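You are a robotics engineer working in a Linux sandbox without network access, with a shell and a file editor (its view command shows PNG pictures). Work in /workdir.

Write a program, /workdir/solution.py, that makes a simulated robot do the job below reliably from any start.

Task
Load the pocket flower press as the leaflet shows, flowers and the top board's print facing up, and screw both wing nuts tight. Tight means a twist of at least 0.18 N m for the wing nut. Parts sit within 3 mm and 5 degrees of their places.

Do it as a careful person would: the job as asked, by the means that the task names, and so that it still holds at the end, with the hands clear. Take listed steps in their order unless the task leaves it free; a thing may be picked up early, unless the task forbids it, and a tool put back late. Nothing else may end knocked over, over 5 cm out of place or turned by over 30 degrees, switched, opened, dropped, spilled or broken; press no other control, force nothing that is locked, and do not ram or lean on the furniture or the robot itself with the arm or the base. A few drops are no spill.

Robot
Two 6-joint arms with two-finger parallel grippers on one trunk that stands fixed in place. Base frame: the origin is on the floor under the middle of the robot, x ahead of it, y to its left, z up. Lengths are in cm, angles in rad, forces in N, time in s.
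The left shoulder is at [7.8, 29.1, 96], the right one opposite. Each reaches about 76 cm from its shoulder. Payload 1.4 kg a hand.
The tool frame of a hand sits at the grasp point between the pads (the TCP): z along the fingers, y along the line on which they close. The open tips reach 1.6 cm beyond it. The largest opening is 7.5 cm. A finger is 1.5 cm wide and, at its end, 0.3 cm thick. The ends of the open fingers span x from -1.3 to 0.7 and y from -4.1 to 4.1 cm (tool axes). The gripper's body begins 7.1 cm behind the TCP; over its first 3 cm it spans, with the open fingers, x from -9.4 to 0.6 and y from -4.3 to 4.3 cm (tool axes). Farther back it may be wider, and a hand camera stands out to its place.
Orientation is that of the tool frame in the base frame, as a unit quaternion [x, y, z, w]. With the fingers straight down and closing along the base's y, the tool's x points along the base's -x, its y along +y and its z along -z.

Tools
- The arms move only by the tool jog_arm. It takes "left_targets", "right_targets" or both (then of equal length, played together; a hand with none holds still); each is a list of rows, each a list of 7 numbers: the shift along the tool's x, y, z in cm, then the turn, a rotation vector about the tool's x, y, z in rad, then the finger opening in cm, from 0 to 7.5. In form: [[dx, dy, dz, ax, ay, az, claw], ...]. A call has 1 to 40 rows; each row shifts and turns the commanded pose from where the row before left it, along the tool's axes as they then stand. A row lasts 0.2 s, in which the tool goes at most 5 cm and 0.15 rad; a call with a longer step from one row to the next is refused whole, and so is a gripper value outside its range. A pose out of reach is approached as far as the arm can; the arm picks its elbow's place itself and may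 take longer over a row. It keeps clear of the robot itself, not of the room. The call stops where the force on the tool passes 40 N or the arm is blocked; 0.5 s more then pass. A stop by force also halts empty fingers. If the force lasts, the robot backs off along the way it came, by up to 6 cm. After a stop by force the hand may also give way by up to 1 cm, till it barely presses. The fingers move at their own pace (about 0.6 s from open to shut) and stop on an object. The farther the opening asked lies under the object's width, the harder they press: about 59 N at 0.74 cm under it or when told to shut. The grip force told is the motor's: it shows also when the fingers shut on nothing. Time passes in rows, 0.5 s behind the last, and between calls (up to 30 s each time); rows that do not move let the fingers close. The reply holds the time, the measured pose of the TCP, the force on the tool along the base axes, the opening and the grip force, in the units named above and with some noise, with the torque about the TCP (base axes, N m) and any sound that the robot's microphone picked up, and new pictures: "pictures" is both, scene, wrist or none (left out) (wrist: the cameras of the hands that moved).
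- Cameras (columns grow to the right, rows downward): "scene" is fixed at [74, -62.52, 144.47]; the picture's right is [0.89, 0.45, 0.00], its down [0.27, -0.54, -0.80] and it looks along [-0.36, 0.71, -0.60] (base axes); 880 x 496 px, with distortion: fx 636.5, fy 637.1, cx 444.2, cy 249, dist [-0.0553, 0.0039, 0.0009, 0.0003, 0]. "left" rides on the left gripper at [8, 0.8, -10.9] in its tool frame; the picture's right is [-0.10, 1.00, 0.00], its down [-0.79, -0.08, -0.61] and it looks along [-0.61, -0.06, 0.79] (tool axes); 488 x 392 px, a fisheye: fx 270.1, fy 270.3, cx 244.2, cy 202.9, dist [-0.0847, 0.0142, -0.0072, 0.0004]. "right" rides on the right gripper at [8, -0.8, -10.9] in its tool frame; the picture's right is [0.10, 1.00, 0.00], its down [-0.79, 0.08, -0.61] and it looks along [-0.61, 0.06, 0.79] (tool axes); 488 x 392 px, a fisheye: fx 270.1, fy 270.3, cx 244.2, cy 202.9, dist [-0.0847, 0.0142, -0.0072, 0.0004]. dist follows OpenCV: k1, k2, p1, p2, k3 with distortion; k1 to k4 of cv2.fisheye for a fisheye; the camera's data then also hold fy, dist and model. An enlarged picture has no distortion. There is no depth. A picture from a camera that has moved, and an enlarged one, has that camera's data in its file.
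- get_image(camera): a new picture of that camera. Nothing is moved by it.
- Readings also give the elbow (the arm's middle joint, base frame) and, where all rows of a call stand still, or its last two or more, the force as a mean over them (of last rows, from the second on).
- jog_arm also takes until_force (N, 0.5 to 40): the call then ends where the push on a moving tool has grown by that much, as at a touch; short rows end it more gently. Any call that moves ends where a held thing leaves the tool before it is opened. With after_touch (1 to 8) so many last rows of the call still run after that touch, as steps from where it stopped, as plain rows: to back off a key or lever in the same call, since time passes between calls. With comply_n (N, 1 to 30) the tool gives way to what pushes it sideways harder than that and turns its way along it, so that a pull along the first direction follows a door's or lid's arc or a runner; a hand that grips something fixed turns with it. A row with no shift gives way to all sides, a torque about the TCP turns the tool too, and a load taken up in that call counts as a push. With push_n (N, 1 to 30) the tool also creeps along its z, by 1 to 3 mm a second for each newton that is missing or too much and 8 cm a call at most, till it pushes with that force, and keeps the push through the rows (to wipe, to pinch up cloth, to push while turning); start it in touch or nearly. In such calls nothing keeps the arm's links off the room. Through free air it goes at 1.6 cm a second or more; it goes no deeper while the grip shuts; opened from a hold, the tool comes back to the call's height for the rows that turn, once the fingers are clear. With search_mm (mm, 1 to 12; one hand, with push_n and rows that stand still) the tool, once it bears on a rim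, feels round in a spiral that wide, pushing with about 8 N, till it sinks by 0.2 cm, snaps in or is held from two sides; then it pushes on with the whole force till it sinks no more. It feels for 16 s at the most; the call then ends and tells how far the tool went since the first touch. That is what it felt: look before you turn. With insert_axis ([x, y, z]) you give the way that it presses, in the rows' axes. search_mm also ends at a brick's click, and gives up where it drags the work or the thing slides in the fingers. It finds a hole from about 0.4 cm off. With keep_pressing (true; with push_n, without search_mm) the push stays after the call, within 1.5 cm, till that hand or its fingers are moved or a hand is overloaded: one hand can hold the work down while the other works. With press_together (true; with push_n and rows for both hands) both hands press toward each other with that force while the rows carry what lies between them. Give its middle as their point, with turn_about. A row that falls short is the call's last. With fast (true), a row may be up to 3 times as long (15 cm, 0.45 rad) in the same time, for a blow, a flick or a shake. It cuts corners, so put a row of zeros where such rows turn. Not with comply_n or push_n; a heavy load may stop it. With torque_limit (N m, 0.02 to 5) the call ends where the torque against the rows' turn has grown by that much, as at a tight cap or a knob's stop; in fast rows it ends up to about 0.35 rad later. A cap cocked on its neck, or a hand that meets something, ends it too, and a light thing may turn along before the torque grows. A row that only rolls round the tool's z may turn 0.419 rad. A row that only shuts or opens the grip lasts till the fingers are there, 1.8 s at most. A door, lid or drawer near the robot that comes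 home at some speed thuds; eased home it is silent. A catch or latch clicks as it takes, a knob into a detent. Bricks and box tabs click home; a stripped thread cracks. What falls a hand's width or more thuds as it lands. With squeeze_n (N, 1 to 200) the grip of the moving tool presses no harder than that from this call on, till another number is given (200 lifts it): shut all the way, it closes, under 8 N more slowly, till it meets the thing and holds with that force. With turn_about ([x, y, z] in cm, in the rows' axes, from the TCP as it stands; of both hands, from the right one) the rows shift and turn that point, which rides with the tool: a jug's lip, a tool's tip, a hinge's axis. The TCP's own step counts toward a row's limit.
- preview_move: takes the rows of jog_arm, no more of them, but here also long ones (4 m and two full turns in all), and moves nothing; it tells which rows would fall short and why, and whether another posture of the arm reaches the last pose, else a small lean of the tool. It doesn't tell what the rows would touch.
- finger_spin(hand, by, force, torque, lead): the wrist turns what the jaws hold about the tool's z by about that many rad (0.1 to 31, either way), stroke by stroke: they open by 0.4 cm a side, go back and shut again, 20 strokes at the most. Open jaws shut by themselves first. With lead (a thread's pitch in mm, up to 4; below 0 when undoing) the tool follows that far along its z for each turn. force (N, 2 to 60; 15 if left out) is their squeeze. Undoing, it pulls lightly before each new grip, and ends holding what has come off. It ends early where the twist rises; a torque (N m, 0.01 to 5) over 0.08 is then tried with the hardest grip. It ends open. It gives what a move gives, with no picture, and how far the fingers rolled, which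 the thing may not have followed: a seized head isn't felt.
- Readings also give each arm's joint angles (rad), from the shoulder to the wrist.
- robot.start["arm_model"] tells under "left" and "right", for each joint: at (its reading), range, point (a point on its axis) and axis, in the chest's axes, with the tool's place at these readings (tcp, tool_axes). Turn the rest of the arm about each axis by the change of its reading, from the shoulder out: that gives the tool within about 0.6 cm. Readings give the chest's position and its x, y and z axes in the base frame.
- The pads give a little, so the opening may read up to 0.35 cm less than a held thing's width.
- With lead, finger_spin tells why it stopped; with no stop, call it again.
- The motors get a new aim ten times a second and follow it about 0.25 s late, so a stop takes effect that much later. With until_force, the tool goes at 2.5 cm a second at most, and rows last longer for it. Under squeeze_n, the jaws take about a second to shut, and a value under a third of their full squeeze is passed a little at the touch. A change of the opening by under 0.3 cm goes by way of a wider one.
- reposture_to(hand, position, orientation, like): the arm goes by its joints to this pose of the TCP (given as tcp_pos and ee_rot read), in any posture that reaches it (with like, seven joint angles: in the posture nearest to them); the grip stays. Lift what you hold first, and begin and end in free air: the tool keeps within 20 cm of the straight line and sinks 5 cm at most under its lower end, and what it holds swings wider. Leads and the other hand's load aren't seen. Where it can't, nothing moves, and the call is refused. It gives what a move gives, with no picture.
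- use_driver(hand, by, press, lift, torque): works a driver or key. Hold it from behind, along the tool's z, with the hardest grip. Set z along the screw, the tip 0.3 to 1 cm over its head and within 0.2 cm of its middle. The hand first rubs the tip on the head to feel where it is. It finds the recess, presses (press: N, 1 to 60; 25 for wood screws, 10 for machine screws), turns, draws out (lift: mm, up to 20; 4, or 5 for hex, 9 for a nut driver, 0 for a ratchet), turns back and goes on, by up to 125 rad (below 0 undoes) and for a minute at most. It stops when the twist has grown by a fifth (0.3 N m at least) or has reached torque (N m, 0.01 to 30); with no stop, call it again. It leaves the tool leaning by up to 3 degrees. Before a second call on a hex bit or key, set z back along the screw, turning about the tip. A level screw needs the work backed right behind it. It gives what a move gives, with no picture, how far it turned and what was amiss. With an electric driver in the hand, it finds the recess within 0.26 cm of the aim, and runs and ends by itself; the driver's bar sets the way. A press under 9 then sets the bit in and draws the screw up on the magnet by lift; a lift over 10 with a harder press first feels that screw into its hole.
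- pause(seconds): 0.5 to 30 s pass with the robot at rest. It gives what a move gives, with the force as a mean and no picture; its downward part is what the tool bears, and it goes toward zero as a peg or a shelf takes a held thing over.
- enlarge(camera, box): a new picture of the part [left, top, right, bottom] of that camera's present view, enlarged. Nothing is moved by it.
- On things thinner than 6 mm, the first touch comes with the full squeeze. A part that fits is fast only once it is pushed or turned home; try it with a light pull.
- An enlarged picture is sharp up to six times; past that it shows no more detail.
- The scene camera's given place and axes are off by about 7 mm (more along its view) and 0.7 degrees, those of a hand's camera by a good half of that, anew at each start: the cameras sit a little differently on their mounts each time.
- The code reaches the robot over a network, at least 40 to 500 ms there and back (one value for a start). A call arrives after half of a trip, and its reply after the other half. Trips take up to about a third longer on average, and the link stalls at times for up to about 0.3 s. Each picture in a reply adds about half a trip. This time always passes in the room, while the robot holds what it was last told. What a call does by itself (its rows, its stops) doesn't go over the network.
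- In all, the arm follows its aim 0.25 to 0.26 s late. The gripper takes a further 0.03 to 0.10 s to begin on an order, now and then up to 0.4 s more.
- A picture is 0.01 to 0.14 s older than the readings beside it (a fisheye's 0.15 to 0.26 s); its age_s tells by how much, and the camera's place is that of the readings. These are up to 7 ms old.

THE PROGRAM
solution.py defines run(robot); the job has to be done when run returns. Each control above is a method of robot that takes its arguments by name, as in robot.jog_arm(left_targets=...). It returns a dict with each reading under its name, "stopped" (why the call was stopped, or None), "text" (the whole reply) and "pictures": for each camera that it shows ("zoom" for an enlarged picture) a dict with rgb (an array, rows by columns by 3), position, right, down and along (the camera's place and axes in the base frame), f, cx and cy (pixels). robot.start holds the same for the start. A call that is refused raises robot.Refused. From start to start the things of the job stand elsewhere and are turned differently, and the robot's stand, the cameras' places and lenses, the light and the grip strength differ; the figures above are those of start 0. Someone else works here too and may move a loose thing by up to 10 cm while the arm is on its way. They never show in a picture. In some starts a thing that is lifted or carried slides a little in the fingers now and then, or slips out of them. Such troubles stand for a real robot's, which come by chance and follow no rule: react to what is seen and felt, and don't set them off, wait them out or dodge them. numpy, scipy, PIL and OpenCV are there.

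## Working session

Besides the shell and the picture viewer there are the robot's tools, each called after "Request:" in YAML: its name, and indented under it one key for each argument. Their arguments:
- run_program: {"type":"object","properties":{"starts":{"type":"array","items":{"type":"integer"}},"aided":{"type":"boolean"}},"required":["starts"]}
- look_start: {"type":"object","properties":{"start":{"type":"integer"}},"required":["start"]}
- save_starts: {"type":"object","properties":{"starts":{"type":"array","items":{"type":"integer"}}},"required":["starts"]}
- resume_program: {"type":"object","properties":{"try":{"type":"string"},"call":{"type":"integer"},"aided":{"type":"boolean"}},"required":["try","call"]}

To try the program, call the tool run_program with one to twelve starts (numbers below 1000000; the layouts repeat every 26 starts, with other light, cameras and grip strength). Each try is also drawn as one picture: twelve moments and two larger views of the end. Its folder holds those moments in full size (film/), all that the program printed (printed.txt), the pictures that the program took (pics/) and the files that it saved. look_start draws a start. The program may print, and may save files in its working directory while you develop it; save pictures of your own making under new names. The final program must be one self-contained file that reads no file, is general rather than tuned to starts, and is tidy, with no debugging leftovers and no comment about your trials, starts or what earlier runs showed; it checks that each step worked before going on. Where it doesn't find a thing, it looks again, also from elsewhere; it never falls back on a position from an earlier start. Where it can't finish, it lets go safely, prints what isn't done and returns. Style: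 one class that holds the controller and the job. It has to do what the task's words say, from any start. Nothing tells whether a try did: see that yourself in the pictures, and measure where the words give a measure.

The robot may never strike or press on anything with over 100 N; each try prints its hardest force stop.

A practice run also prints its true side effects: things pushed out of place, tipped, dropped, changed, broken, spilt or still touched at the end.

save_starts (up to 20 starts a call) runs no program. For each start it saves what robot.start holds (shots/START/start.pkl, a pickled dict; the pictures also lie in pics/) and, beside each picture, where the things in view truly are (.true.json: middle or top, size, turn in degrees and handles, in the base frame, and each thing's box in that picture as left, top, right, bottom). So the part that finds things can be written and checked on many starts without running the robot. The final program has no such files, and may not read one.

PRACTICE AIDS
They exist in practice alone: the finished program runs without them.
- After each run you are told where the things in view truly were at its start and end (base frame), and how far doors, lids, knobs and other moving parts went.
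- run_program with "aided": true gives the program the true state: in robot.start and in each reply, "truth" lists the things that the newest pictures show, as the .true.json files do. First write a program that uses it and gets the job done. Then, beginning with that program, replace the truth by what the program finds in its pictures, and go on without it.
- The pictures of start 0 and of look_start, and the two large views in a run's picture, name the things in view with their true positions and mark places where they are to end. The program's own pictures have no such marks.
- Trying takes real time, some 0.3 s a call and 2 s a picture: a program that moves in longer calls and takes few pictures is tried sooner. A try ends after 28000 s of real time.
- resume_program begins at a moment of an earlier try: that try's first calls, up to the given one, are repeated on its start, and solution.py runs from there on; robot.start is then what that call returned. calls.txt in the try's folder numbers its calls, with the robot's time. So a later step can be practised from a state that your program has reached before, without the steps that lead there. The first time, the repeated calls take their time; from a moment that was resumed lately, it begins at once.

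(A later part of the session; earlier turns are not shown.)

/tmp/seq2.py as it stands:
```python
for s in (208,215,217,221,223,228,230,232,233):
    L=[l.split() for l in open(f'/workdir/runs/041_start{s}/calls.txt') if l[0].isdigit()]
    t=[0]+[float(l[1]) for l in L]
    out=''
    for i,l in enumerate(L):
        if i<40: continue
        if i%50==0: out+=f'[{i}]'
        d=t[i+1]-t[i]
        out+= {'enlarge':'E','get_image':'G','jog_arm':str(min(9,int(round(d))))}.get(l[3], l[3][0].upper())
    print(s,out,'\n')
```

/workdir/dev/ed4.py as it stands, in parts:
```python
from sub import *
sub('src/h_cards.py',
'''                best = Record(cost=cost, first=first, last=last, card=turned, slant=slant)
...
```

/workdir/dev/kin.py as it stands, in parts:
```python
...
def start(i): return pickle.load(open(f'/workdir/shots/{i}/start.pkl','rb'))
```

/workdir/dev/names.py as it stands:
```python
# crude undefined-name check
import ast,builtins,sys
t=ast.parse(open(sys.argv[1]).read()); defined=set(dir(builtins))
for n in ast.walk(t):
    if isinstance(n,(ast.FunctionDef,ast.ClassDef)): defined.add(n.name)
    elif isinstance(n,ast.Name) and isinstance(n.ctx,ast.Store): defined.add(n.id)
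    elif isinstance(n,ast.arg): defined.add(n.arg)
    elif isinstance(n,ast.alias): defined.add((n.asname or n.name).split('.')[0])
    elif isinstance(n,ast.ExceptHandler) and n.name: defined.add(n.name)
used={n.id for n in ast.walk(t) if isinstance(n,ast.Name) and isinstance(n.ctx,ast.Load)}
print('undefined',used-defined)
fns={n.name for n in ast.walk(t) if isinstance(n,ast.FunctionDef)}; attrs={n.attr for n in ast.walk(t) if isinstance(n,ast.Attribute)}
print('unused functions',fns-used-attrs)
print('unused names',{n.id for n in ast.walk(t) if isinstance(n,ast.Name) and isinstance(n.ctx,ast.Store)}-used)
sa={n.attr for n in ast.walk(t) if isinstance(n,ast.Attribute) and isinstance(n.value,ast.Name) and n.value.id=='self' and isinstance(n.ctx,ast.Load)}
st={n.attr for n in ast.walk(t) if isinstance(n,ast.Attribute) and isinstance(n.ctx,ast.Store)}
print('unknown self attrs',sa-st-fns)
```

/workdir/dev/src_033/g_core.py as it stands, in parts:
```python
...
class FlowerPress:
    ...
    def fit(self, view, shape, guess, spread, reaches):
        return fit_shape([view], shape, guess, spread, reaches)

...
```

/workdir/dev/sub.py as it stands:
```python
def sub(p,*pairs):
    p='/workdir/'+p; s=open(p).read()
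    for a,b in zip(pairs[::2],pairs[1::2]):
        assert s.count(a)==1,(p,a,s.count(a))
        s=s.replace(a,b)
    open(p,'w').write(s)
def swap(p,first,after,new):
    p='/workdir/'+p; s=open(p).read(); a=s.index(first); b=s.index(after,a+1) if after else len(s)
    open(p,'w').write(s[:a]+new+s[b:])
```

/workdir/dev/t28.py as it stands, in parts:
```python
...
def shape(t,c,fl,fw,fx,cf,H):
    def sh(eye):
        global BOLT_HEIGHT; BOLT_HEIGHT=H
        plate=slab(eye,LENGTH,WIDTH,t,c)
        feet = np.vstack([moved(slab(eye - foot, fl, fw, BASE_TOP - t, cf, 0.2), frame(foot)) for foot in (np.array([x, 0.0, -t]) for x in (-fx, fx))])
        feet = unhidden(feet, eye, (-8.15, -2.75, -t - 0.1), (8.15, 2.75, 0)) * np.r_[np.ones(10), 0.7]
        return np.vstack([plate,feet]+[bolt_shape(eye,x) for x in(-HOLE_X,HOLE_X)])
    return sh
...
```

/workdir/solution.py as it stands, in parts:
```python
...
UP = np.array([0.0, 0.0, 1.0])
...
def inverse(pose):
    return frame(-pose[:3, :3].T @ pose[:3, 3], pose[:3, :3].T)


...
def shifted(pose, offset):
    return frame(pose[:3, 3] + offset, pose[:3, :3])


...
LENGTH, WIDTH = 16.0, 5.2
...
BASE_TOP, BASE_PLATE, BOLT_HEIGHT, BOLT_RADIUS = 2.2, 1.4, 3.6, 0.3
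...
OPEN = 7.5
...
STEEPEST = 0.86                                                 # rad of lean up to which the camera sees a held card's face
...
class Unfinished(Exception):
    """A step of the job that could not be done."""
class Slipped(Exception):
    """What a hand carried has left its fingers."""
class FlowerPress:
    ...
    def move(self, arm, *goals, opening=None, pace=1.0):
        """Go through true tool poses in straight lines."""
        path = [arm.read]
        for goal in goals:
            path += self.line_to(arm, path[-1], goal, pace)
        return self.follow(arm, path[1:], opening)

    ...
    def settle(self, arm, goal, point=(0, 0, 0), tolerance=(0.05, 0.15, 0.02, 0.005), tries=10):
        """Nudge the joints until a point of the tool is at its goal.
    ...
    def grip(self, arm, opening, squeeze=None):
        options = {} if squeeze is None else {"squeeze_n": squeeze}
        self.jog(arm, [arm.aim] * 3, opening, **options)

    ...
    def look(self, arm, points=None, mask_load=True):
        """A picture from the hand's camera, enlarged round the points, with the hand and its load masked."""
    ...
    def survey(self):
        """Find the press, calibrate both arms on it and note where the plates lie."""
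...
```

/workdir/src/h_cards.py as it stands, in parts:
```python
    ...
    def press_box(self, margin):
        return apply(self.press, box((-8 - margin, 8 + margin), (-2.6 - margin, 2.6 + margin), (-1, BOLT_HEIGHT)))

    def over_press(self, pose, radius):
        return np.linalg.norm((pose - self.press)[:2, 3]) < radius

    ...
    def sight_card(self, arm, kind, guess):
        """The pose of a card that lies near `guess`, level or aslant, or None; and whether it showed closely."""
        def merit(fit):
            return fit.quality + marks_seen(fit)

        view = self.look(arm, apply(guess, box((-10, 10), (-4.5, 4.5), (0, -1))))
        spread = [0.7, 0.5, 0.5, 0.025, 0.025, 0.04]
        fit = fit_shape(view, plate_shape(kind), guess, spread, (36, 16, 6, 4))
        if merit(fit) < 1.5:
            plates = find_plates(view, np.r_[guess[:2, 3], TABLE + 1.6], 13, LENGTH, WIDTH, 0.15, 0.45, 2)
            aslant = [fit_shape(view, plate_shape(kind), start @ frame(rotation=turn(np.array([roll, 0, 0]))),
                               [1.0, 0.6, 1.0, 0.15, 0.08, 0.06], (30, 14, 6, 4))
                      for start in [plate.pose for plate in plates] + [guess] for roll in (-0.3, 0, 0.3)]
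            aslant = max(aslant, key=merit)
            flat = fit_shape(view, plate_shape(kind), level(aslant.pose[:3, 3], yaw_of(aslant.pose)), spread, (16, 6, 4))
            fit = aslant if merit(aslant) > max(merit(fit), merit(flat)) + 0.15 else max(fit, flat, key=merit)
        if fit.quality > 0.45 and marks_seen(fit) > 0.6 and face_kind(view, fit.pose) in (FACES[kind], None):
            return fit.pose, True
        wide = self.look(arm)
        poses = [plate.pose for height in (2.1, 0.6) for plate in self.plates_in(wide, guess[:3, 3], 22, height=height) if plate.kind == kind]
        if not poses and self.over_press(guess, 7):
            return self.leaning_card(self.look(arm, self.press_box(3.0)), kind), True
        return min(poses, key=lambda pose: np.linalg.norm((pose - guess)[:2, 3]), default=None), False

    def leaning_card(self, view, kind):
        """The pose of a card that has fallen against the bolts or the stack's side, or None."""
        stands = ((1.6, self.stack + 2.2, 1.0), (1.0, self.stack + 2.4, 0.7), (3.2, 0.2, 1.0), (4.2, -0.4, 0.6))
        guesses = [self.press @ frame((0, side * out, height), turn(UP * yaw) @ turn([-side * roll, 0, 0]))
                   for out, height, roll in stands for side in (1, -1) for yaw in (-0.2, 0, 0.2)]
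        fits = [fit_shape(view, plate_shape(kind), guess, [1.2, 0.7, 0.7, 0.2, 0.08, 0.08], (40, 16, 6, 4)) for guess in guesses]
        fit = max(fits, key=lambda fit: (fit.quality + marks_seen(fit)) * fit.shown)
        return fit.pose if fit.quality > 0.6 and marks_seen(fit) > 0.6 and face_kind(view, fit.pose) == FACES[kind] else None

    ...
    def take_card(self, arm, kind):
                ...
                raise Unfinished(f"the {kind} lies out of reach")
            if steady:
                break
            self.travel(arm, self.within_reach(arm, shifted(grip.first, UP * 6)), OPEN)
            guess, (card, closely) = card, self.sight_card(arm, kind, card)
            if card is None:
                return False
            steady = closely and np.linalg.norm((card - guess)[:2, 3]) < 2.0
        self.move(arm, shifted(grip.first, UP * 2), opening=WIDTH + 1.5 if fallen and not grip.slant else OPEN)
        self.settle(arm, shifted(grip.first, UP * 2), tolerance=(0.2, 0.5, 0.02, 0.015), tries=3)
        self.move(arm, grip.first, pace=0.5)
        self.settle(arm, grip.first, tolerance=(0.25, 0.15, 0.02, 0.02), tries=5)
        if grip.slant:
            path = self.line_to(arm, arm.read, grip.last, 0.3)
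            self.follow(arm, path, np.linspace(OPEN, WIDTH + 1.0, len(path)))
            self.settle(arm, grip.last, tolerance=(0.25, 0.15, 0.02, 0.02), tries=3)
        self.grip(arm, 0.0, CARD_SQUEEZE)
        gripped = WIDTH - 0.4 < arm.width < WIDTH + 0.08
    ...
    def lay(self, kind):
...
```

View /tmp/a.png

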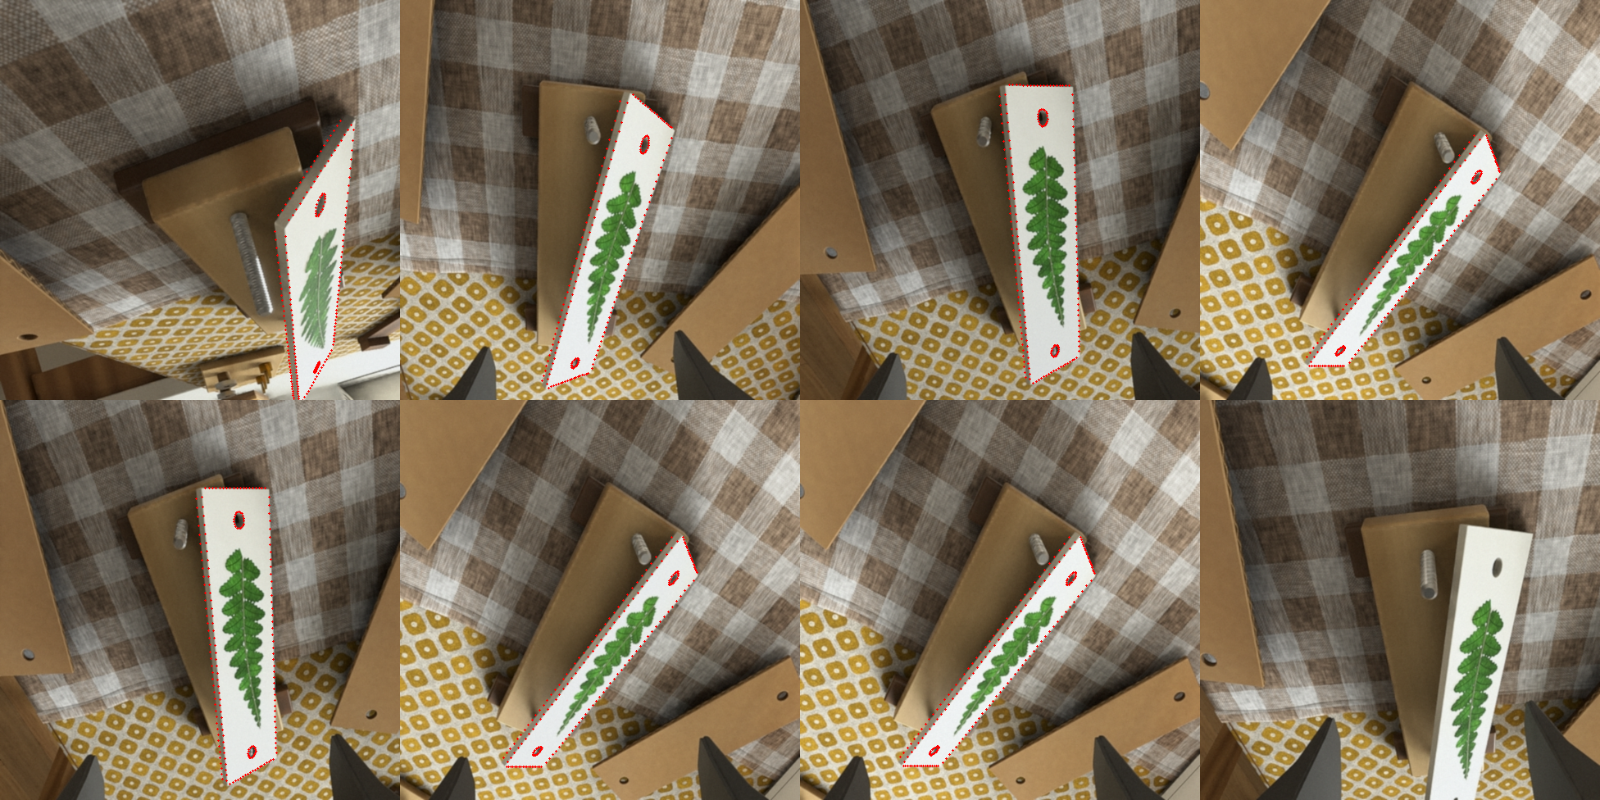

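```bash
cd /workdir && python - <<'E'
import sys; sys.path.insert(0,'dev')
from sub import *
sub('src/h_cards.py',"""        if not poses and self.over_press(guess, 7):
            return self.leaning_card(self.look(arm, self.press_box(3.0)), kind), True
""","",
"""            return fit.pose, True
        wide = self.look(arm)
""","""            return fit.pose, True
        leaning = self.leaning_card(self.look(arm, self.press_box(3.0)), kind) if self.over_press(guess, 7) else None
        if leaning is not None:
            return leaning, False
        wide = self.look(arm)
""",
"has fallen against the bolts or the stack's side, or None.","has fallen on the bolts, against them or against the stack's side, or None.",
"stands = ((1.6, self.stack + 2.2, 1.0), (1.0, self.stack + 2.4, 0.7), (3.2, 0.2, 1.0), (4.2, -0.4, 0.6))",
"stands = ((0.3, BOLT_HEIGHT, 0.1), (1.6, self.stack + 2.2, 1.0), (1.0, self.stack + 2.4, 0.7), (3.2, 0.2, 1.0), (4.2, -0.4, 0.6))",
"""        self.move(arm, shifted(grip.first, UP * 2), opening=WIDTH + 1.5 if fallen and not grip.slant else OPEN)
        self.settle(arm, shifted(grip.first, UP * 2), tolerance""","""        normal = grip.card[:3, 2]
        self.move(arm, shifted(grip.first, normal * 2), opening=WIDTH + 1.5 if fallen and not grip.slant else OPEN)
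        self.settle(arm, shifted(grip.first, normal * 2), tolerance""")
E
cat > dev/e30.py <<'E'
class Drop(FlowerPress):
    off=None
    def lower_card(self, arm, goal, press):
        if self.off is not None:
            off,self.off=self.off,None
            self.move(arm, shifted(goal, UP*0.4+press[:3,1]*off))
            print('release',arm.held.kind,off)
            raise Slipped()
        return super().lower_card(arm,goal,press)
    def leaning_card(self,view,kind):
        p=super().leaning_card(view,kind)
        print('leaning',None if p is None else ((inverse(self.press)@p)[:3,3].round(1),(inverse(self.press)@p)[:3,2].round(2)))
        return p
    def sight_card(self,arm,kind,guess):
        p,c=super().sight_card(arm,kind,guess)
        print('sight',kind,c,None if p is None else ((inverse(self.press)@p)[:3,3].round(1),(inverse(self.press)@p)[:3,2].round(2)))
        return p,c
    def take_card(self,arm,kind):
        r=super().take_card(arm,kind); print('take',kind,r,arm.width,self.drawn); return r
    def search(self,kind):
        if self.searched>=1 and self.off is None: raise Unfinished('search')
        self.searched+=1
        return super().search(kind)
    searched=0
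def run(robot):
    s=Drop(robot); s.survey()
    sign=1 if int(robot.start['left_tcp_pos'][0]*100)%2 else -1
    try:
        s.off=0.7*sign; s.lay('fern'); print('fern on')
        s.off=-0.9*sign; s.lay('vent'); print('vent on')
    except Unfinished as e: print('stopped',e)
E
cat src/[a-y]_*.py dev/e30.py > solution.py && python -m py_compile solution.py
```

```text
(no output)
```

Request:
run_program:
  starts: [225,223,233]
  aided: true

```text
start 225: the program ran to its end; ended at 189 s after 88 calls; force stops 0; side effects: none; picture: runs/042_start225/film.png
truly, at the start (base frame, cm): pocket press base middle [43.4, 6.1, 78.9], turned -44.0 degrees; fern blotter middle [66.7, -4.3, 77.8], turned -80.0 degrees; vent card middle [53.8, 12.4, 77.8], turned -70.0 degrees; daisy blotter middle [37.2, 29.9, 77.8], turned -39.0 degrees; vent card middle [30.1, 4.7, 77.8], turned -59.0 degrees; top board middle [42.7, 38.4, 78.1], turned -38.0 degrees; thick washer middle [51.5, -15.7, 78.0], turned -63.0 degrees; thick washer middle [54.1, -20.7, 78.0], turned -63.0 degrees; wing nut middle [55.4, -13.7, 77.7], turned -63.0 degrees; wing nut middle [58.0, -18.7, 77.7], turned -63.0 degrees; waxed sheet middle [26.9, 24.0, 76.0], turned 135.0 degrees; drying rest middle [30.1, 4.7, 76.8], turned -59.0 degrees; drying rest middle [37.2, 29.9, 76.8], turned -39.0 degrees; drying rest middle [53.8, 12.4, 76.8], turned -70.0 degrees; drying rest middle [42.7, 38.4, 76.8], turned -38.0 degrees; paper cup middle [30.9, 49.4, 80.5], turned 135.0 degrees
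truly, at the end (base frame, cm): pocket press base middle [43.4, 6.1, 78.9], turned -44.0 degrees; fern blotter middle [44.2, 6.6, 80.7], turned -44.0 degrees; vent card middle [53.8, 12.4, 77.8], turned -70.0 degrees; daisy blotter middle [37.2, 29.9, 77.8], turned -39.0 degrees; vent card middle [30.1, 4.7, 77.8], turned -59.0 degrees; top board middle [42.7, 38.4, 78.1], turned -38.0 degrees; thick washer middle [51.5, -15.7, 78.0], turned -63.0 degrees; thick washer middle [54.1, -20.7, 78.0], turned -63.0 degrees; wing nut middle [55.4, -13.7, 77.7], turned -63.0 degrees; wing nut middle [58.0, -18.7, 77.7], turned -63.0 degrees; drying rest middle [53.8, 12.4, 76.8], turned -70.0 degrees; waxed sheet middle [26.9, 24.0, 76.0], turned 135.0 degrees; drying rest middle [66.8, -4.5, 76.8], turned -81.0 degrees; peg board middle [54.7, -17.2, 77.0], turned -63.0 degrees; press leaflet middle [75.3, 20.0, 88.4], turned -36.0 degrees; paper cup middle [30.9, 49.4, 80.5], turned 135.0 degrees
sight fern True (array([24.1,  9.3,  0.2]), array([0., 0., 1.]))
take fern False 7.49 set()
sight fern True (array([25. ,  8.1,  0.2]), array([0., 0., 1.]))
take fern True 5.17 set()
release fern 0.7
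leaning None
sight fern False None
take fern False 7.49 set()
stopped search

start 223: the program ran to its end; ended at 355 s after 139 calls; force stops 0; side effects: none; picture: runs/042_start223/film.png
truly, at the start (base frame, cm): pocket press base middle [44.3, 6.4, 78.9], turned -37.0 degrees; fern blotter middle [63.4, 1.2, 77.8], turned -47.0 degrees; vent card middle [52.0, 15.3, 77.8], turned -34.0 degrees; daisy blotter middle [36.5, 28.9, 77.8], turned -40.0 degrees; vent card middle [31.9, 2.3, 77.8], turned -57.0 degrees; top board middle [46.1, 35.7, 78.1], turned -48.0 degrees; thick washer middle [48.8, -12.5, 78.0], turned -35.0 degrees; thick washer middle [53.3, -15.7, 78.0], turned -35.0 degrees; wing nut middle [51.3, -8.9, 77.7], turned -35.0 degrees; wing nut middle [55.9, -12.1, 77.7], turned -35.0 degrees; waxed sheet middle [26.9, 24.0, 76.0], turned 135.0 degrees; drying rest middle [36.5, 28.9, 76.8], turned -40.0 degrees; drying rest middle [31.9, 2.3, 76.8], turned -57.0 degrees; drying rest middle [52.0, 15.3, 76.8], turned -34.0 degrees; drying rest middle [46.1, 35.7, 76.8], turned -48.0 degrees; paper cup middle [30.9, 49.4, 80.5], turned 135.0 degrees
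truly, at the end (base frame, cm): pocket press base middle [44.3, 6.4, 78.9], turned -37.0 degrees; fern blotter middle [43.7, 5.8, 80.7], turned -37.0 degrees; vent card middle [52.0, 15.3, 77.8], turned -34.0 degrees; daisy blotter middle [36.5, 28.9, 77.8], turned -40.0 degrees; vent card middle [31.9, 2.3, 77.8], turned -57.0 degrees; top board middle [46.1, 35.7, 78.1], turned -48.0 degrees; thick washer middle [48.8, -12.5, 78.0], turned -35.0 degrees; thick washer middle [53.3, -15.7, 78.0], turned -35.0 degrees; wing nut middle [51.3, -8.9, 77.7], turned -35.0 degrees; wing nut middle [55.9, -12.1, 77.7], turned -35.0 degrees; waxed sheet middle [26.9, 24.0, 76.0], turned 135.0 degrees; drying rest middle [36.5, 28.9, 76.8], turned -40.0 degrees; drying rest middle [52.0, 15.3, 76.8], turned -34.0 degrees; peg board middle [52.3, -12.3, 77.0], turned -35.0 degrees
sight fern True (array([18.5,  8.2, -0. ]), array([-0.,  0.,  1.]))
take fern True 5.17 set()
release fern -0.7
leaning None
sight fern False None
take fern False 7.47 set()
stopped the fern was not found

start 233: the program ran to its end; ended at 294 s after 117 calls; force stops 0; side effects: none; picture: runs/042_start233/film.png
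truly, at the start (base frame, cm): pocket press base middle [45.6, 6.0, 78.9], turned -46.0 degrees; fern blotter middle [60.2, -4.7, 77.8], turned -45.0 degrees; vent card middle [50.5, 13.1, 77.8], turned -47.0 degrees; daisy blotter middle [35.6, 32.3, 77.8], turned -48.0 degrees; vent card middle [38.2, -1.2, 77.8], turned -30.0 degrees; top board middle [41.0, 39.7, 78.1], turned -49.0 degrees; thick washer middle [48.7, -15.2, 78.0], turned -24.0 degrees; thick washer middle [53.9, -17.5, 78.0], turned -24.0 degrees; wing nut middle [50.5, -11.2, 77.7], turned -24.0 degrees; wing nut middle [55.6, -13.4, 77.7], turned -24.0 degrees; waxed sheet middle [26.9, 24.0, 76.0], turned 135.0 degrees; drying rest middle [38.2, -1.2, 76.8], turned -30.0 degrees; drying rest middle [35.6, 32.3, 76.8], turned -48.0 degrees; drying rest middle [50.5, 13.1, 76.8], turned -47.0 degrees; drying rest middle [41.0, 39.7, 76.8], turned -49.0 degrees; paper cup middle [30.9, 49.4, 80.5], turned 135.0 degrees
truly, at the end (base frame, cm): pocket press base middle [45.6, 6.0, 78.9], turned -46.0 degrees; fern blotter middle [43.0, 3.5, 78.3], turned -49.0 degrees; vent card middle [50.5, 13.1, 77.8], turned -47.0 degrees; daisy blotter middle [35.6, 32.3, 77.8], turned -48.0 degrees; vent card middle [38.2, -1.2, 77.8], turned -30.0 degrees; top board middle [41.0, 39.7, 78.1], turned -49.0 degrees; thick washer middle [48.7, -15.2, 78.0], turned -24.0 degrees; thick washer middle [53.9, -17.5, 78.0], turned -24.0 degrees; wing nut middle [50.5, -11.2, 77.7], turned -24.0 degrees; wing nut middle [55.6, -13.4, 77.7], turned -24.0 degrees; drying rest middle [38.2, -1.2, 76.8], turned -30.0 degrees; waxed sheet middle [26.9, 24.0, 76.0], turned 135.0 degrees; drying rest middle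 [50.5, 13.1, 76.8], turned -47.0 degrees; peg board middle [52.2, -14.3, 77.0], turned -24.0 degrees; drying rest middle [35.6, 32.3, 76.8], turned -48.0 degrees; drying rest middle [60.2, -4.7, 76.8], turned -45.0 degrees
sight fern True (array([17.8,  1.5, -0. ]), array([ 0., -0.,  1.]))
take fern True 5.16 set()
release fern -0.7
leaning None
sight fern False None
take fern False 7.47 set()
stopped the fern was not found
```

```bash
cd /workdir && cp dev/solution_041.py solution.py && for s in 225 223 233; do ls runs/042_start$s/pics/*.png | xargs -n1 basename | tr '\n' ' ' | cut -c200-900; echo; done; diff dev/src_041/h_cards.py src/h_cards.py; python - <<'E'
import cv2,numpy as np,glob
ims=[]
for s in (225,223,233):
    fs=sorted(glob.glob(f'/workdir/runs/042_start{s}/pics/*.png'),key=lambda f:int(f.split('/')[-1].split('_')[0]))
    if s!=225:
        # cut the search off: it is the run of alternating wide and enlarged pictures at the end
        fs=fs[:-30]
    for f in fs[-5:]:
        im=cv2.imread(f); k=min(380/im.shape[1],380/im.shape[0]); im=cv2.resize(im,None,fx=k,fy=k,interpolation=cv2.INTER_AREA)
        c=np.zeros((380,380,3),np.uint8); c[:im.shape[0],:im.shape[1]]=im; cv2.putText(c,f'{s} {f.split("/")[-1]}',(5,20),0,0.7,(0,0,255),2); ims.append(c)
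cv2.imwrite('/tmp/a.png',np.vstack([np.hstack(ims[i:i+5]) for i in range(0,15,5)]))
E
```

```text
5_zoom.png 037_zoom.png 040_zoom.png 042_zoom.png 045_zoom.png 047_zoom.png 050_zoom.png 054_left.png 057_zoom.png 070_zoom.png 082_zoom.png 084_zoom.png 089_zoom.png 092_zoom.png 093_left.png 095_zoom.png 096_left.png 099_zoom.png 101_zoom.png 102_left.png 105_zoom.png 107_zoom.png 109_zoom.png 110_zoom.png 111_left.png 

5_zoom.png 037_zoom.png 040_zoom.png 043_zoom.png 045_zoom.png 048_zoom.png 050_zoom.png 055_zoom.png 061_zoom.png 064_zoom.png 068_zoom.png 070_zoom.png 075_zoom.png 078_zoom.png 079_left.png 081_zoom.png 082_left.png 085_zoom.png 086_left.png 088_zoom.png 089_left.png 092_zoom.png 094_zoom.png 095_left.png 098_zoom.png 099_left.png 101_zoom.png 102_left.png 105_zoom.png 107_zoom.png 108_left.png 111_zoom.png 112_left.png 114_zoom.png 116_zoom.png 117_zoom.png 119_left.png 121_left.png 122_zoom.png 125_left.png 126_zoom.png 129_left.png 130_zoom.png 132_left.png 133_zoom.png 136_left.png 137_zoom.png 139_left.png 140_zoom.png 143_left.png 144_zoom.png 146_left.png 147_zoom.png 150_left.png 1

4_zoom.png 037_zoom.png 040_zoom.png 042_zoom.png 045_zoom.png 047_zoom.png 050_zoom.png 055_zoom.png 064_zoom.png 067_zoom.png 071_zoom.png 073_zoom.png 078_zoom.png 081_zoom.png 083_zoom.png 085_zoom.png 086_left.png 089_zoom.png 091_zoom.png 092_zoom.png 094_left.png 097_left.png 098_zoom.png 100_left.png 101_zoom.png 104_left.png 105_zoom.png 108_left.png 109_zoom.png 111_left.png 113_zoom.png 115_left.png 116_zoom.png 119_left.png 120_zoom.png 122_left.png 123_zoom.png 126_left.png 127_zoom.png 129_left.png 130_zoom.png 133_left.png 134_zoom.png 137_left.png 138_zoom.png 140_left.png 141_zoom.png 144_left.png 145_zoom.png 147_left.png 148_zoom.png 

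102c102
<                 best = Record(cost=cost, first=first, last=last, card=turned, slant=slant, pitch=pitch)
---
>                 best = Record(cost=cost, first=first, last=last, card=turned, slant=slant, awkward=roll > 0 or pitch > STEEPEST)
122a123,125
>         leaning = self.leaning_card(self.look(arm, self.press_box(3.0)), kind) if self.over_press(guess, 7) else None
>         if leaning is not None:
>             return leaning, False
126a130,138
>     def leaning_card(self, view, kind):
>         """The pose of a card that has fallen on the bolts, against them or against the stack's side, or None."""
>         stands = ((0.3, BOLT_HEIGHT, 0.1), (1.6, self.stack + 2.2, 1.0), (1.0, self.stack + 2.4, 0.7), (3.2, 0.2, 1.0), (4.2, -0.4, 0.6))
>         guesses = [self.press @ frame((0, side * out, height), turn(UP * yaw) @ turn([-side * roll, 0, 0]))
>                    for out, height, roll in stands for side in (1, -1) for yaw in (-0.2, 0, 0.2)]
>         fits = [fit_shape(view, plate_shape(kind), guess, [1.2, 0.7, 0.7, 0.2, 0.08, 0.08], (40, 16, 6, 4)) for guess in guesses]
>         fit = max(fits, key=lambda fit: (fit.quality + marks_seen(fit)) * fit.shown)
>         return fit.pose if fit.quality > 0.6 and marks_seen(fit) > 0.6 and face_kind(view, fit.pose) == FACES[kind] else None
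> 
151c163
<         A card so far off that the camera would see it edge-on in the hand is first only drawn nearer on its rest.
---
>         A card so far off that the hand must lean steeply or sideways is first only drawn nearer on its rest.
170,171c182,184
<         self.move(arm, shifted(grip.first, UP * 2), opening=WIDTH + 1.5 if fallen and not grip.slant else OPEN)
<         self.settle(arm, shifted(grip.first, UP * 2), tolerance=(0.2, 0.5, 0.02, 0.015), tries=3)
---
>         normal = grip.card[:3, 2]
>         self.move(arm, shifted(grip.first, normal * 2), opening=WIDTH + 1.5 if fallen and not grip.slant else OPEN)
>         self.settle(arm, shifted(grip.first, normal * 2), tolerance=(0.2, 0.5, 0.02, 0.015), tries=3)
180c193
<         draw = gripped and grip.pitch > STEEPEST and kind not in self.drawn
---
>         draw = gripped and grip.awkward and kind not in self.drawn
```

View /tmp/a.png

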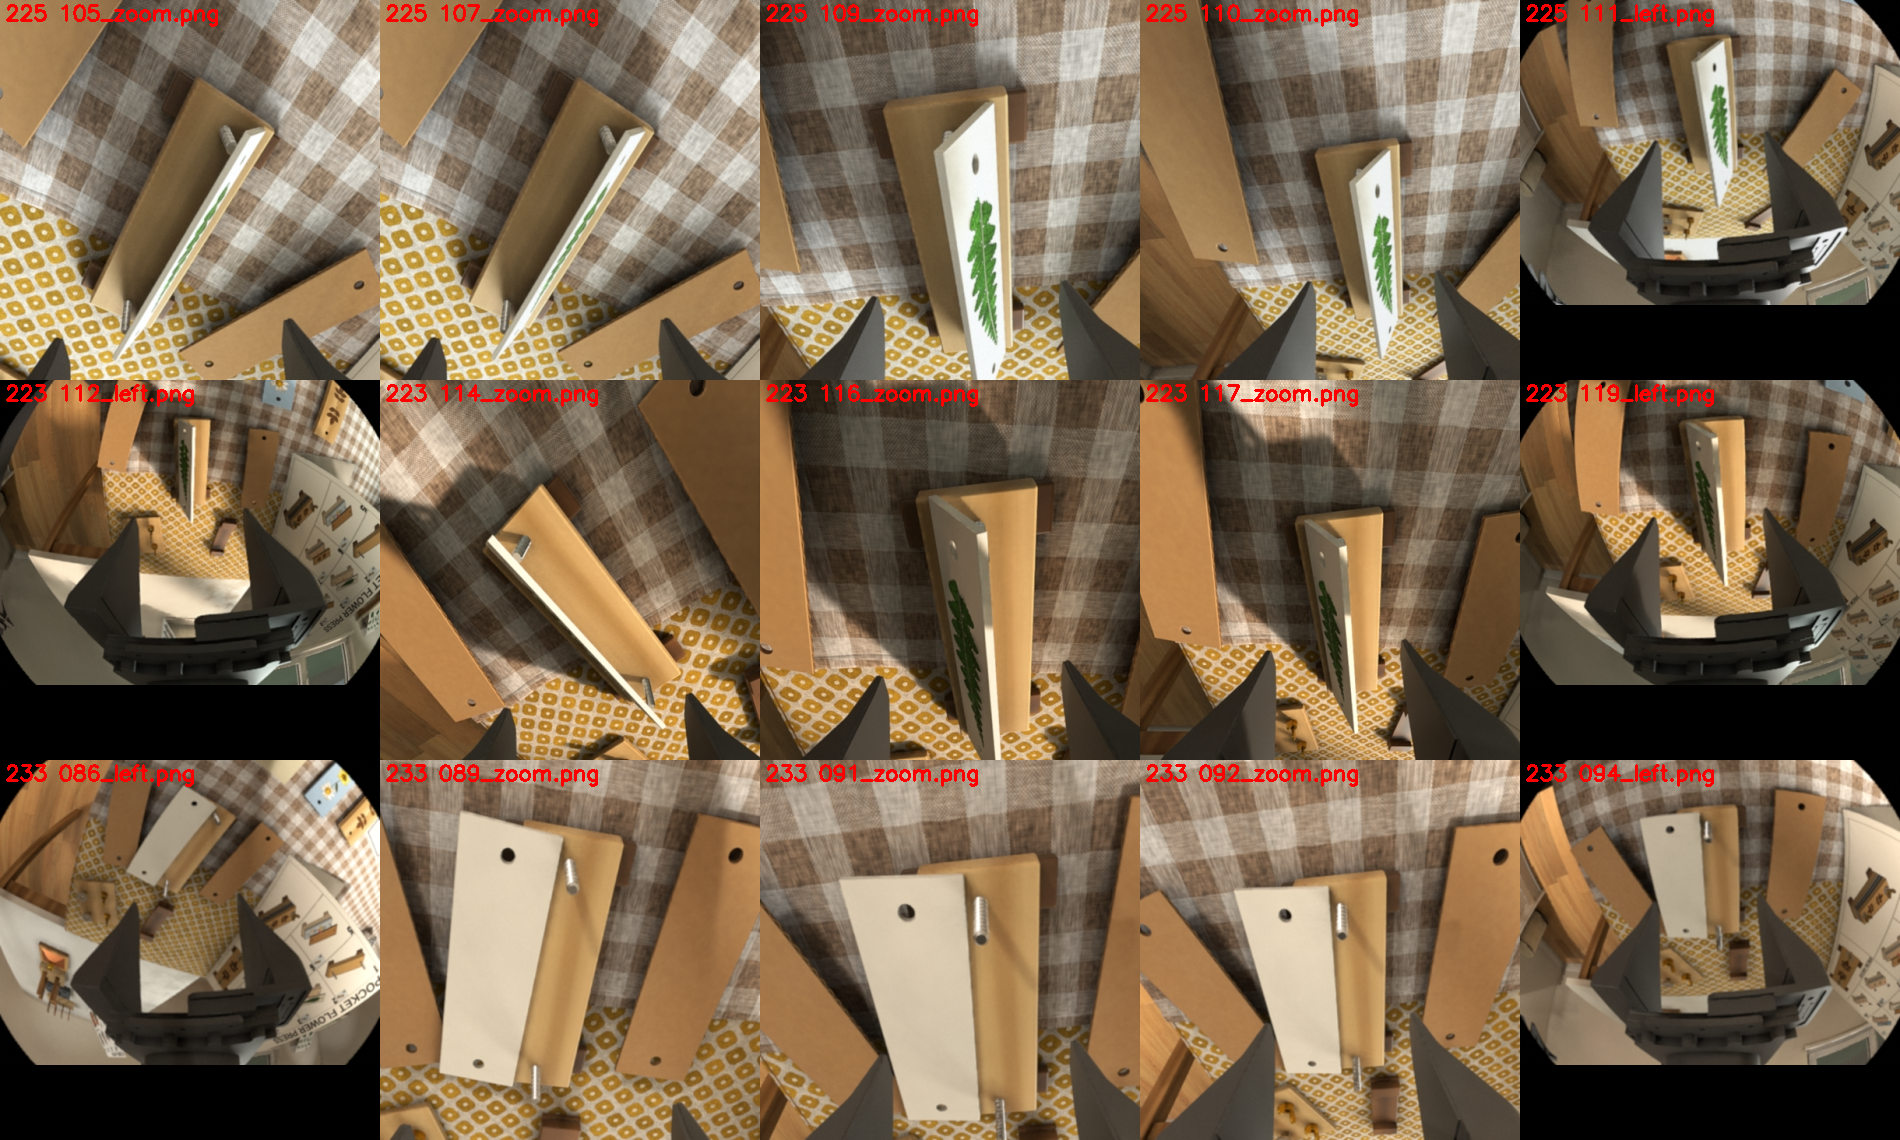

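```bash
cd /workdir && cp dev/src_041/h_cards.py src/h_cards.py && python - <<'E'
import sys; sys.path.insert(0,'dev')
from sub import *
sub('src/h_cards.py',"card=turned, slant=slant, pitch=pitch)","card=turned, slant=slant, awkward=roll > 0 or pitch > STEEPEST)",
"draw = gripped and grip.pitch > STEEPEST and kind not in self.drawn","draw = gripped and grip.awkward and kind not in self.drawn",
"A card so far off that the camera would see it edge-on in the hand is first only drawn nearer on its rest.",
"A card so far off that the hand must lean steeply or sideways is first only drawn nearer on its rest.")
E
cat src/*.py > solution.py && python -m py_compile solution.py && python dev/names.py solution.py; diff dev/solution_041.py solution.py; cp solution.py dev/solution_043.py; ls -d runs/*_start251 runs/*_start277 2>/dev/null
```

```text
undefined set()
unused functions {'__init__'}
unused names {'_'}
unknown self attrs set()
1211c1211
<                 best = Record(cost=cost, first=first, last=last, card=turned, slant=slant, pitch=pitch)
---
>                 best = Record(cost=cost, first=first, last=last, card=turned, slant=slant, awkward=roll > 0 or pitch > STEEPEST)
1260c1260
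<         A card so far off that the camera would see it edge-on in the hand is first only drawn nearer on its rest.
---
>         A card so far off that the hand must lean steeply or sideways is first only drawn nearer on its rest.
1289c1289
<         draw = gripped and grip.pitch > STEEPEST and kind not in self.drawn
---
>         draw = gripped and grip.awkward and kind not in self.drawn
```

Request:
run_program:
  starts: [251,277]
  aided: false

```text
start 251: the program ran to its end; ended at 1508 s after 665 calls; force stops 0; side effects: none; picture: runs/043_start251/film.png
truly, at the start (base frame, cm): pocket press base middle [43.4, 6.1, 78.9], turned -44.0 degrees; fern blotter middle [66.7, -4.3, 77.8], turned -80.0 degrees; vent card middle [53.8, 12.4, 77.8], turned -70.0 degrees; daisy blotter middle [37.2, 29.9, 77.8], turned -39.0 degrees; vent card middle [30.1, 4.7, 77.8], turned -59.0 degrees; top board middle [42.7, 38.4, 78.1], turned -38.0 degrees; thick washer middle [51.5, -15.7, 78.0], turned -63.0 degrees; thick washer middle [54.1, -20.7, 78.0], turned -63.0 degrees; wing nut middle [55.4, -13.7, 77.7], turned -63.0 degrees; wing nut middle [58.0, -18.7, 77.7], turned -63.0 degrees; waxed sheet middle [26.9, 24.0, 76.0], turned 135.0 degrees; drying rest middle [37.2, 29.9, 76.8], turned -39.0 degrees; drying rest middle [53.8, 12.4, 76.8], turned -70.0 degrees; peg board middle [54.7, -17.2, 77.0], turned -63.0 degrees; drying rest middle [42.7, 38.4, 76.8], turned -38.0 degrees; paper cup middle [30.9, 49.4, 80.5], turned 135.0 degrees
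truly, at the end (base frame, cm): pocket press base middle [43.7, 5.9, 78.9], turned -46.0 degrees; fern blotter middle [43.7, 5.9, 78.4], turned -46.0 degrees; vent card middle [43.6, 5.9, 78.8], turned -46.0 degrees; daisy blotter middle [43.7, 5.9, 79.2], turned -46.0 degrees; vent card middle [43.6, 5.9, 79.6], turned -46.0 degrees; top board middle [43.6, 6.0, 80.3], turned -45.0 degrees; thick washer middle [39.1, 10.7, 81.0], turned -39.0 degrees; thick washer middle [48.2, 1.3, 81.0], turned -43.0 degrees; wing nut middle [39.1, 10.7, 82.1], turned -6.0 degrees; wing nut middle [48.2, 1.2, 82.1], turned 90.0 degrees; paper cup middle [30.9, 49.4, 80.5], turned 135.0 degrees; drying rest middle [37.2, 29.9, 76.8], turned -39.0 degrees; drying rest middle [42.7, 38.4, 76.8], turned -38.0 degrees; waxed sheet middle [26.9, 24.0, 76.0], turned 135.0 degrees; petal card middle [44.2, 51.2, 76.1], turned 133.0 degrees; rose petal middle [51.8, 55.8, 76.1], turned 135.0 degrees

start 277: the program ran to its end; ended at 1259 s after 581 calls; force stops 0; side effects: none; picture: runs/043_start277/film.png
truly, at the start (base frame, cm): pocket press base middle [43.4, 6.1, 78.9], turned -44.0 degrees; fern blotter middle [66.7, -4.3, 77.8], turned -80.0 degrees; vent card middle [53.8, 12.4, 77.8], turned -70.0 degrees; daisy blotter middle [37.2, 29.9, 77.8], turned -39.0 degrees; vent card middle [30.1, 4.7, 77.8], turned -59.0 degrees; top board middle [42.7, 38.4, 78.1], turned -38.0 degrees; thick washer middle [51.5, -15.7, 78.0], turned -63.0 degrees; thick washer middle [54.1, -20.7, 78.0], turned -63.0 degrees; wing nut middle [55.4, -13.7, 77.7], turned -63.0 degrees; wing nut middle [58.0, -18.7, 77.7], turned -63.0 degrees; drying rest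 middle [30.1, 4.7, 76.8], turned -59.0 degrees; waxed sheet middle [26.9, 24.0, 76.0], turned 135.0 degrees; drying rest middle [37.2, 29.9, 76.8], turned -39.0 degrees; drying rest middle [53.8, 12.4, 76.8], turned -70.0 degrees; drying rest middle [42.7, 38.4, 76.8], turned -38.0 degrees; paper cup middle [30.9, 49.4, 80.5], turned 135.0 degrees
truly, at the end (base frame, cm): pocket press base middle [42.3, 6.1, 78.9], turned -58.0 degrees; fern blotter middle [42.4, 6.1, 78.4], turned -58.0 degrees; vent card middle [42.4, 6.0, 78.8], turned -58.0 degrees; daisy blotter middle [42.3, 6.0, 79.2], turned -58.0 degrees; vent card middle [42.3, 6.0, 79.6], turned -58.0 degrees; top board middle [42.3, 6.2, 80.3], turned -57.0 degrees; thick washer middle [38.8, 11.7, 81.0], turned -42.0 degrees; thick washer middle [45.8, 0.6, 81.0], turned -43.0 degrees; wing nut middle [38.8, 11.7, 82.1], turned -5.0 degrees; wing nut middle [45.9, 0.5, 82.1], turned 78.0 degrees; paper cup middle [30.9, 49.4, 80.5], turned 135.0 degrees; drying rest middle [37.2, 29.9, 76.8], turned -39.0 degrees; drying rest middle [42.7, 38.4, 76.8], turned -38.0 degrees; waxed sheet middle [26.9, 24.0, 76.0], turned 135.0 degrees; petal card middle [44.2, 51.2, 76.1], turned 133.0 degrees; rose petal middle [51.8, 55.8, 76.1], turned 135.0 degrees
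```

```bash
cd /workdir && cmp solution.py runs/043_start277/solution.py && echo "final file = tested file"; grep -n "open(\|truth\|pickle\|print(" solution.py; wc -c runs/043_start*/printed.txt; sed -i 's/for s in (208.*/for s in (251,277):/; s/041_start/043_start/' /tmp/seq2.py && python /tmp/seq2.py; python - <<'E'
import cv2,numpy as np,glob
ims=[]
def add(s,f):
    im=cv2.imread(f); k=min(330/im.shape[1],330/im.shape[0]); im=cv2.resize(im,None,fx=k,fy=k,interpolation=cv2.INTER_AREA)
    c=np.zeros((330,330,3),np.uint8); c[:im.shape[0],:im.shape[1]]=im; cv2.putText(c,f'{s} {f.split("/")[-1][:3]}',(5,20),0,0.7,(0,0,255),2); ims.append(c)
for d,s,n in (('043',251,11),('043',277,11),('041',221,5)):
    fs=sorted(glob.glob(f'/workdir/runs/{d}_start{s}/pics/*_zoom.png'),key=lambda f:int(f.split('/')[-1].split('_')[0]))
    for f in [f for f in fs if int(f.split('/')[-1].split('_')[0])>52][:n]+fs[-1:]: add(s,f)
cv2.imwrite('/tmp/a.png',np.vstack([np.hstack(ims[i:i+6]) for i in range(0,30,6)]))
E
```

```text
final file = tested file
1918:            print(f"Stopped: {reason}. Not done: {', '.join(name for name, _ in steps)}.")
0 runs/043_start251/printed.txt
0 runs/043_start277/printed.txt
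0 total
251 E312113111[50]2223E3221212222222222E32131115222E41211132E6E24E5E[100]2116E222E6E2232E4E311112116E24E41121116E222E5E2233[150]222E212142E6E3116E222E3E2232E4E34E5E31216E222E5G6E[200]2242E6E311112116E222E56E5E7E21E225E2115E223EE21E6E[250]21E225E2115E2E2111115E222EE21E6E2E225E21111111532E[300]42111111522E2223EE21E74E422137E3E44E2144E244E244E4[350]4E44E44E2144E244E2144E44E44E44E244E244E44E294E2111[400]274E2284E2294E294E2294E22222222222122722416E6E211E[450]225E21111111522E41522E41532E2223EE75E56E3E42E2224E[500]3E45E44E45E44E45E44E45E44E45E44E45E44E44E44E45E54E[550]295E2294E2292222222222222222222214E221222222222222[600]2222222122422817E85E421111137E4E211222222222222222[650]222212272254E41 

277 E4232223E3[50]2311122E7E25E6E216E212E6E221111132E4E211111116E212[100]E5E22132E5E2116E212E3E2232E4E3111116E212E4G6E2232E[150]6E3116E212E56E6E6E2111E225E211111115E122EE11E6E211[200]11E225E2111115E222EE11E6E21E224E21111111522E411111[250]11521E1123EE11E64E421137E3E244E44E44E144E44E144E44[300]E44E144E44E44E144E44E44E44E294E111294E1111184E1294[350]E1194E294E294E2211121111111122722516E6E211E1E225E2[400]1111521E2222EE64E56E3E42E1125E3E44E44E44E44E44E44E[450]44E45E44E54E44E45E45E44E44E45E44E44E11291111121111[500]11111114E111211111211121111121112422816E74E4237E3E[550]1211112111111111111211261254E51 
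```

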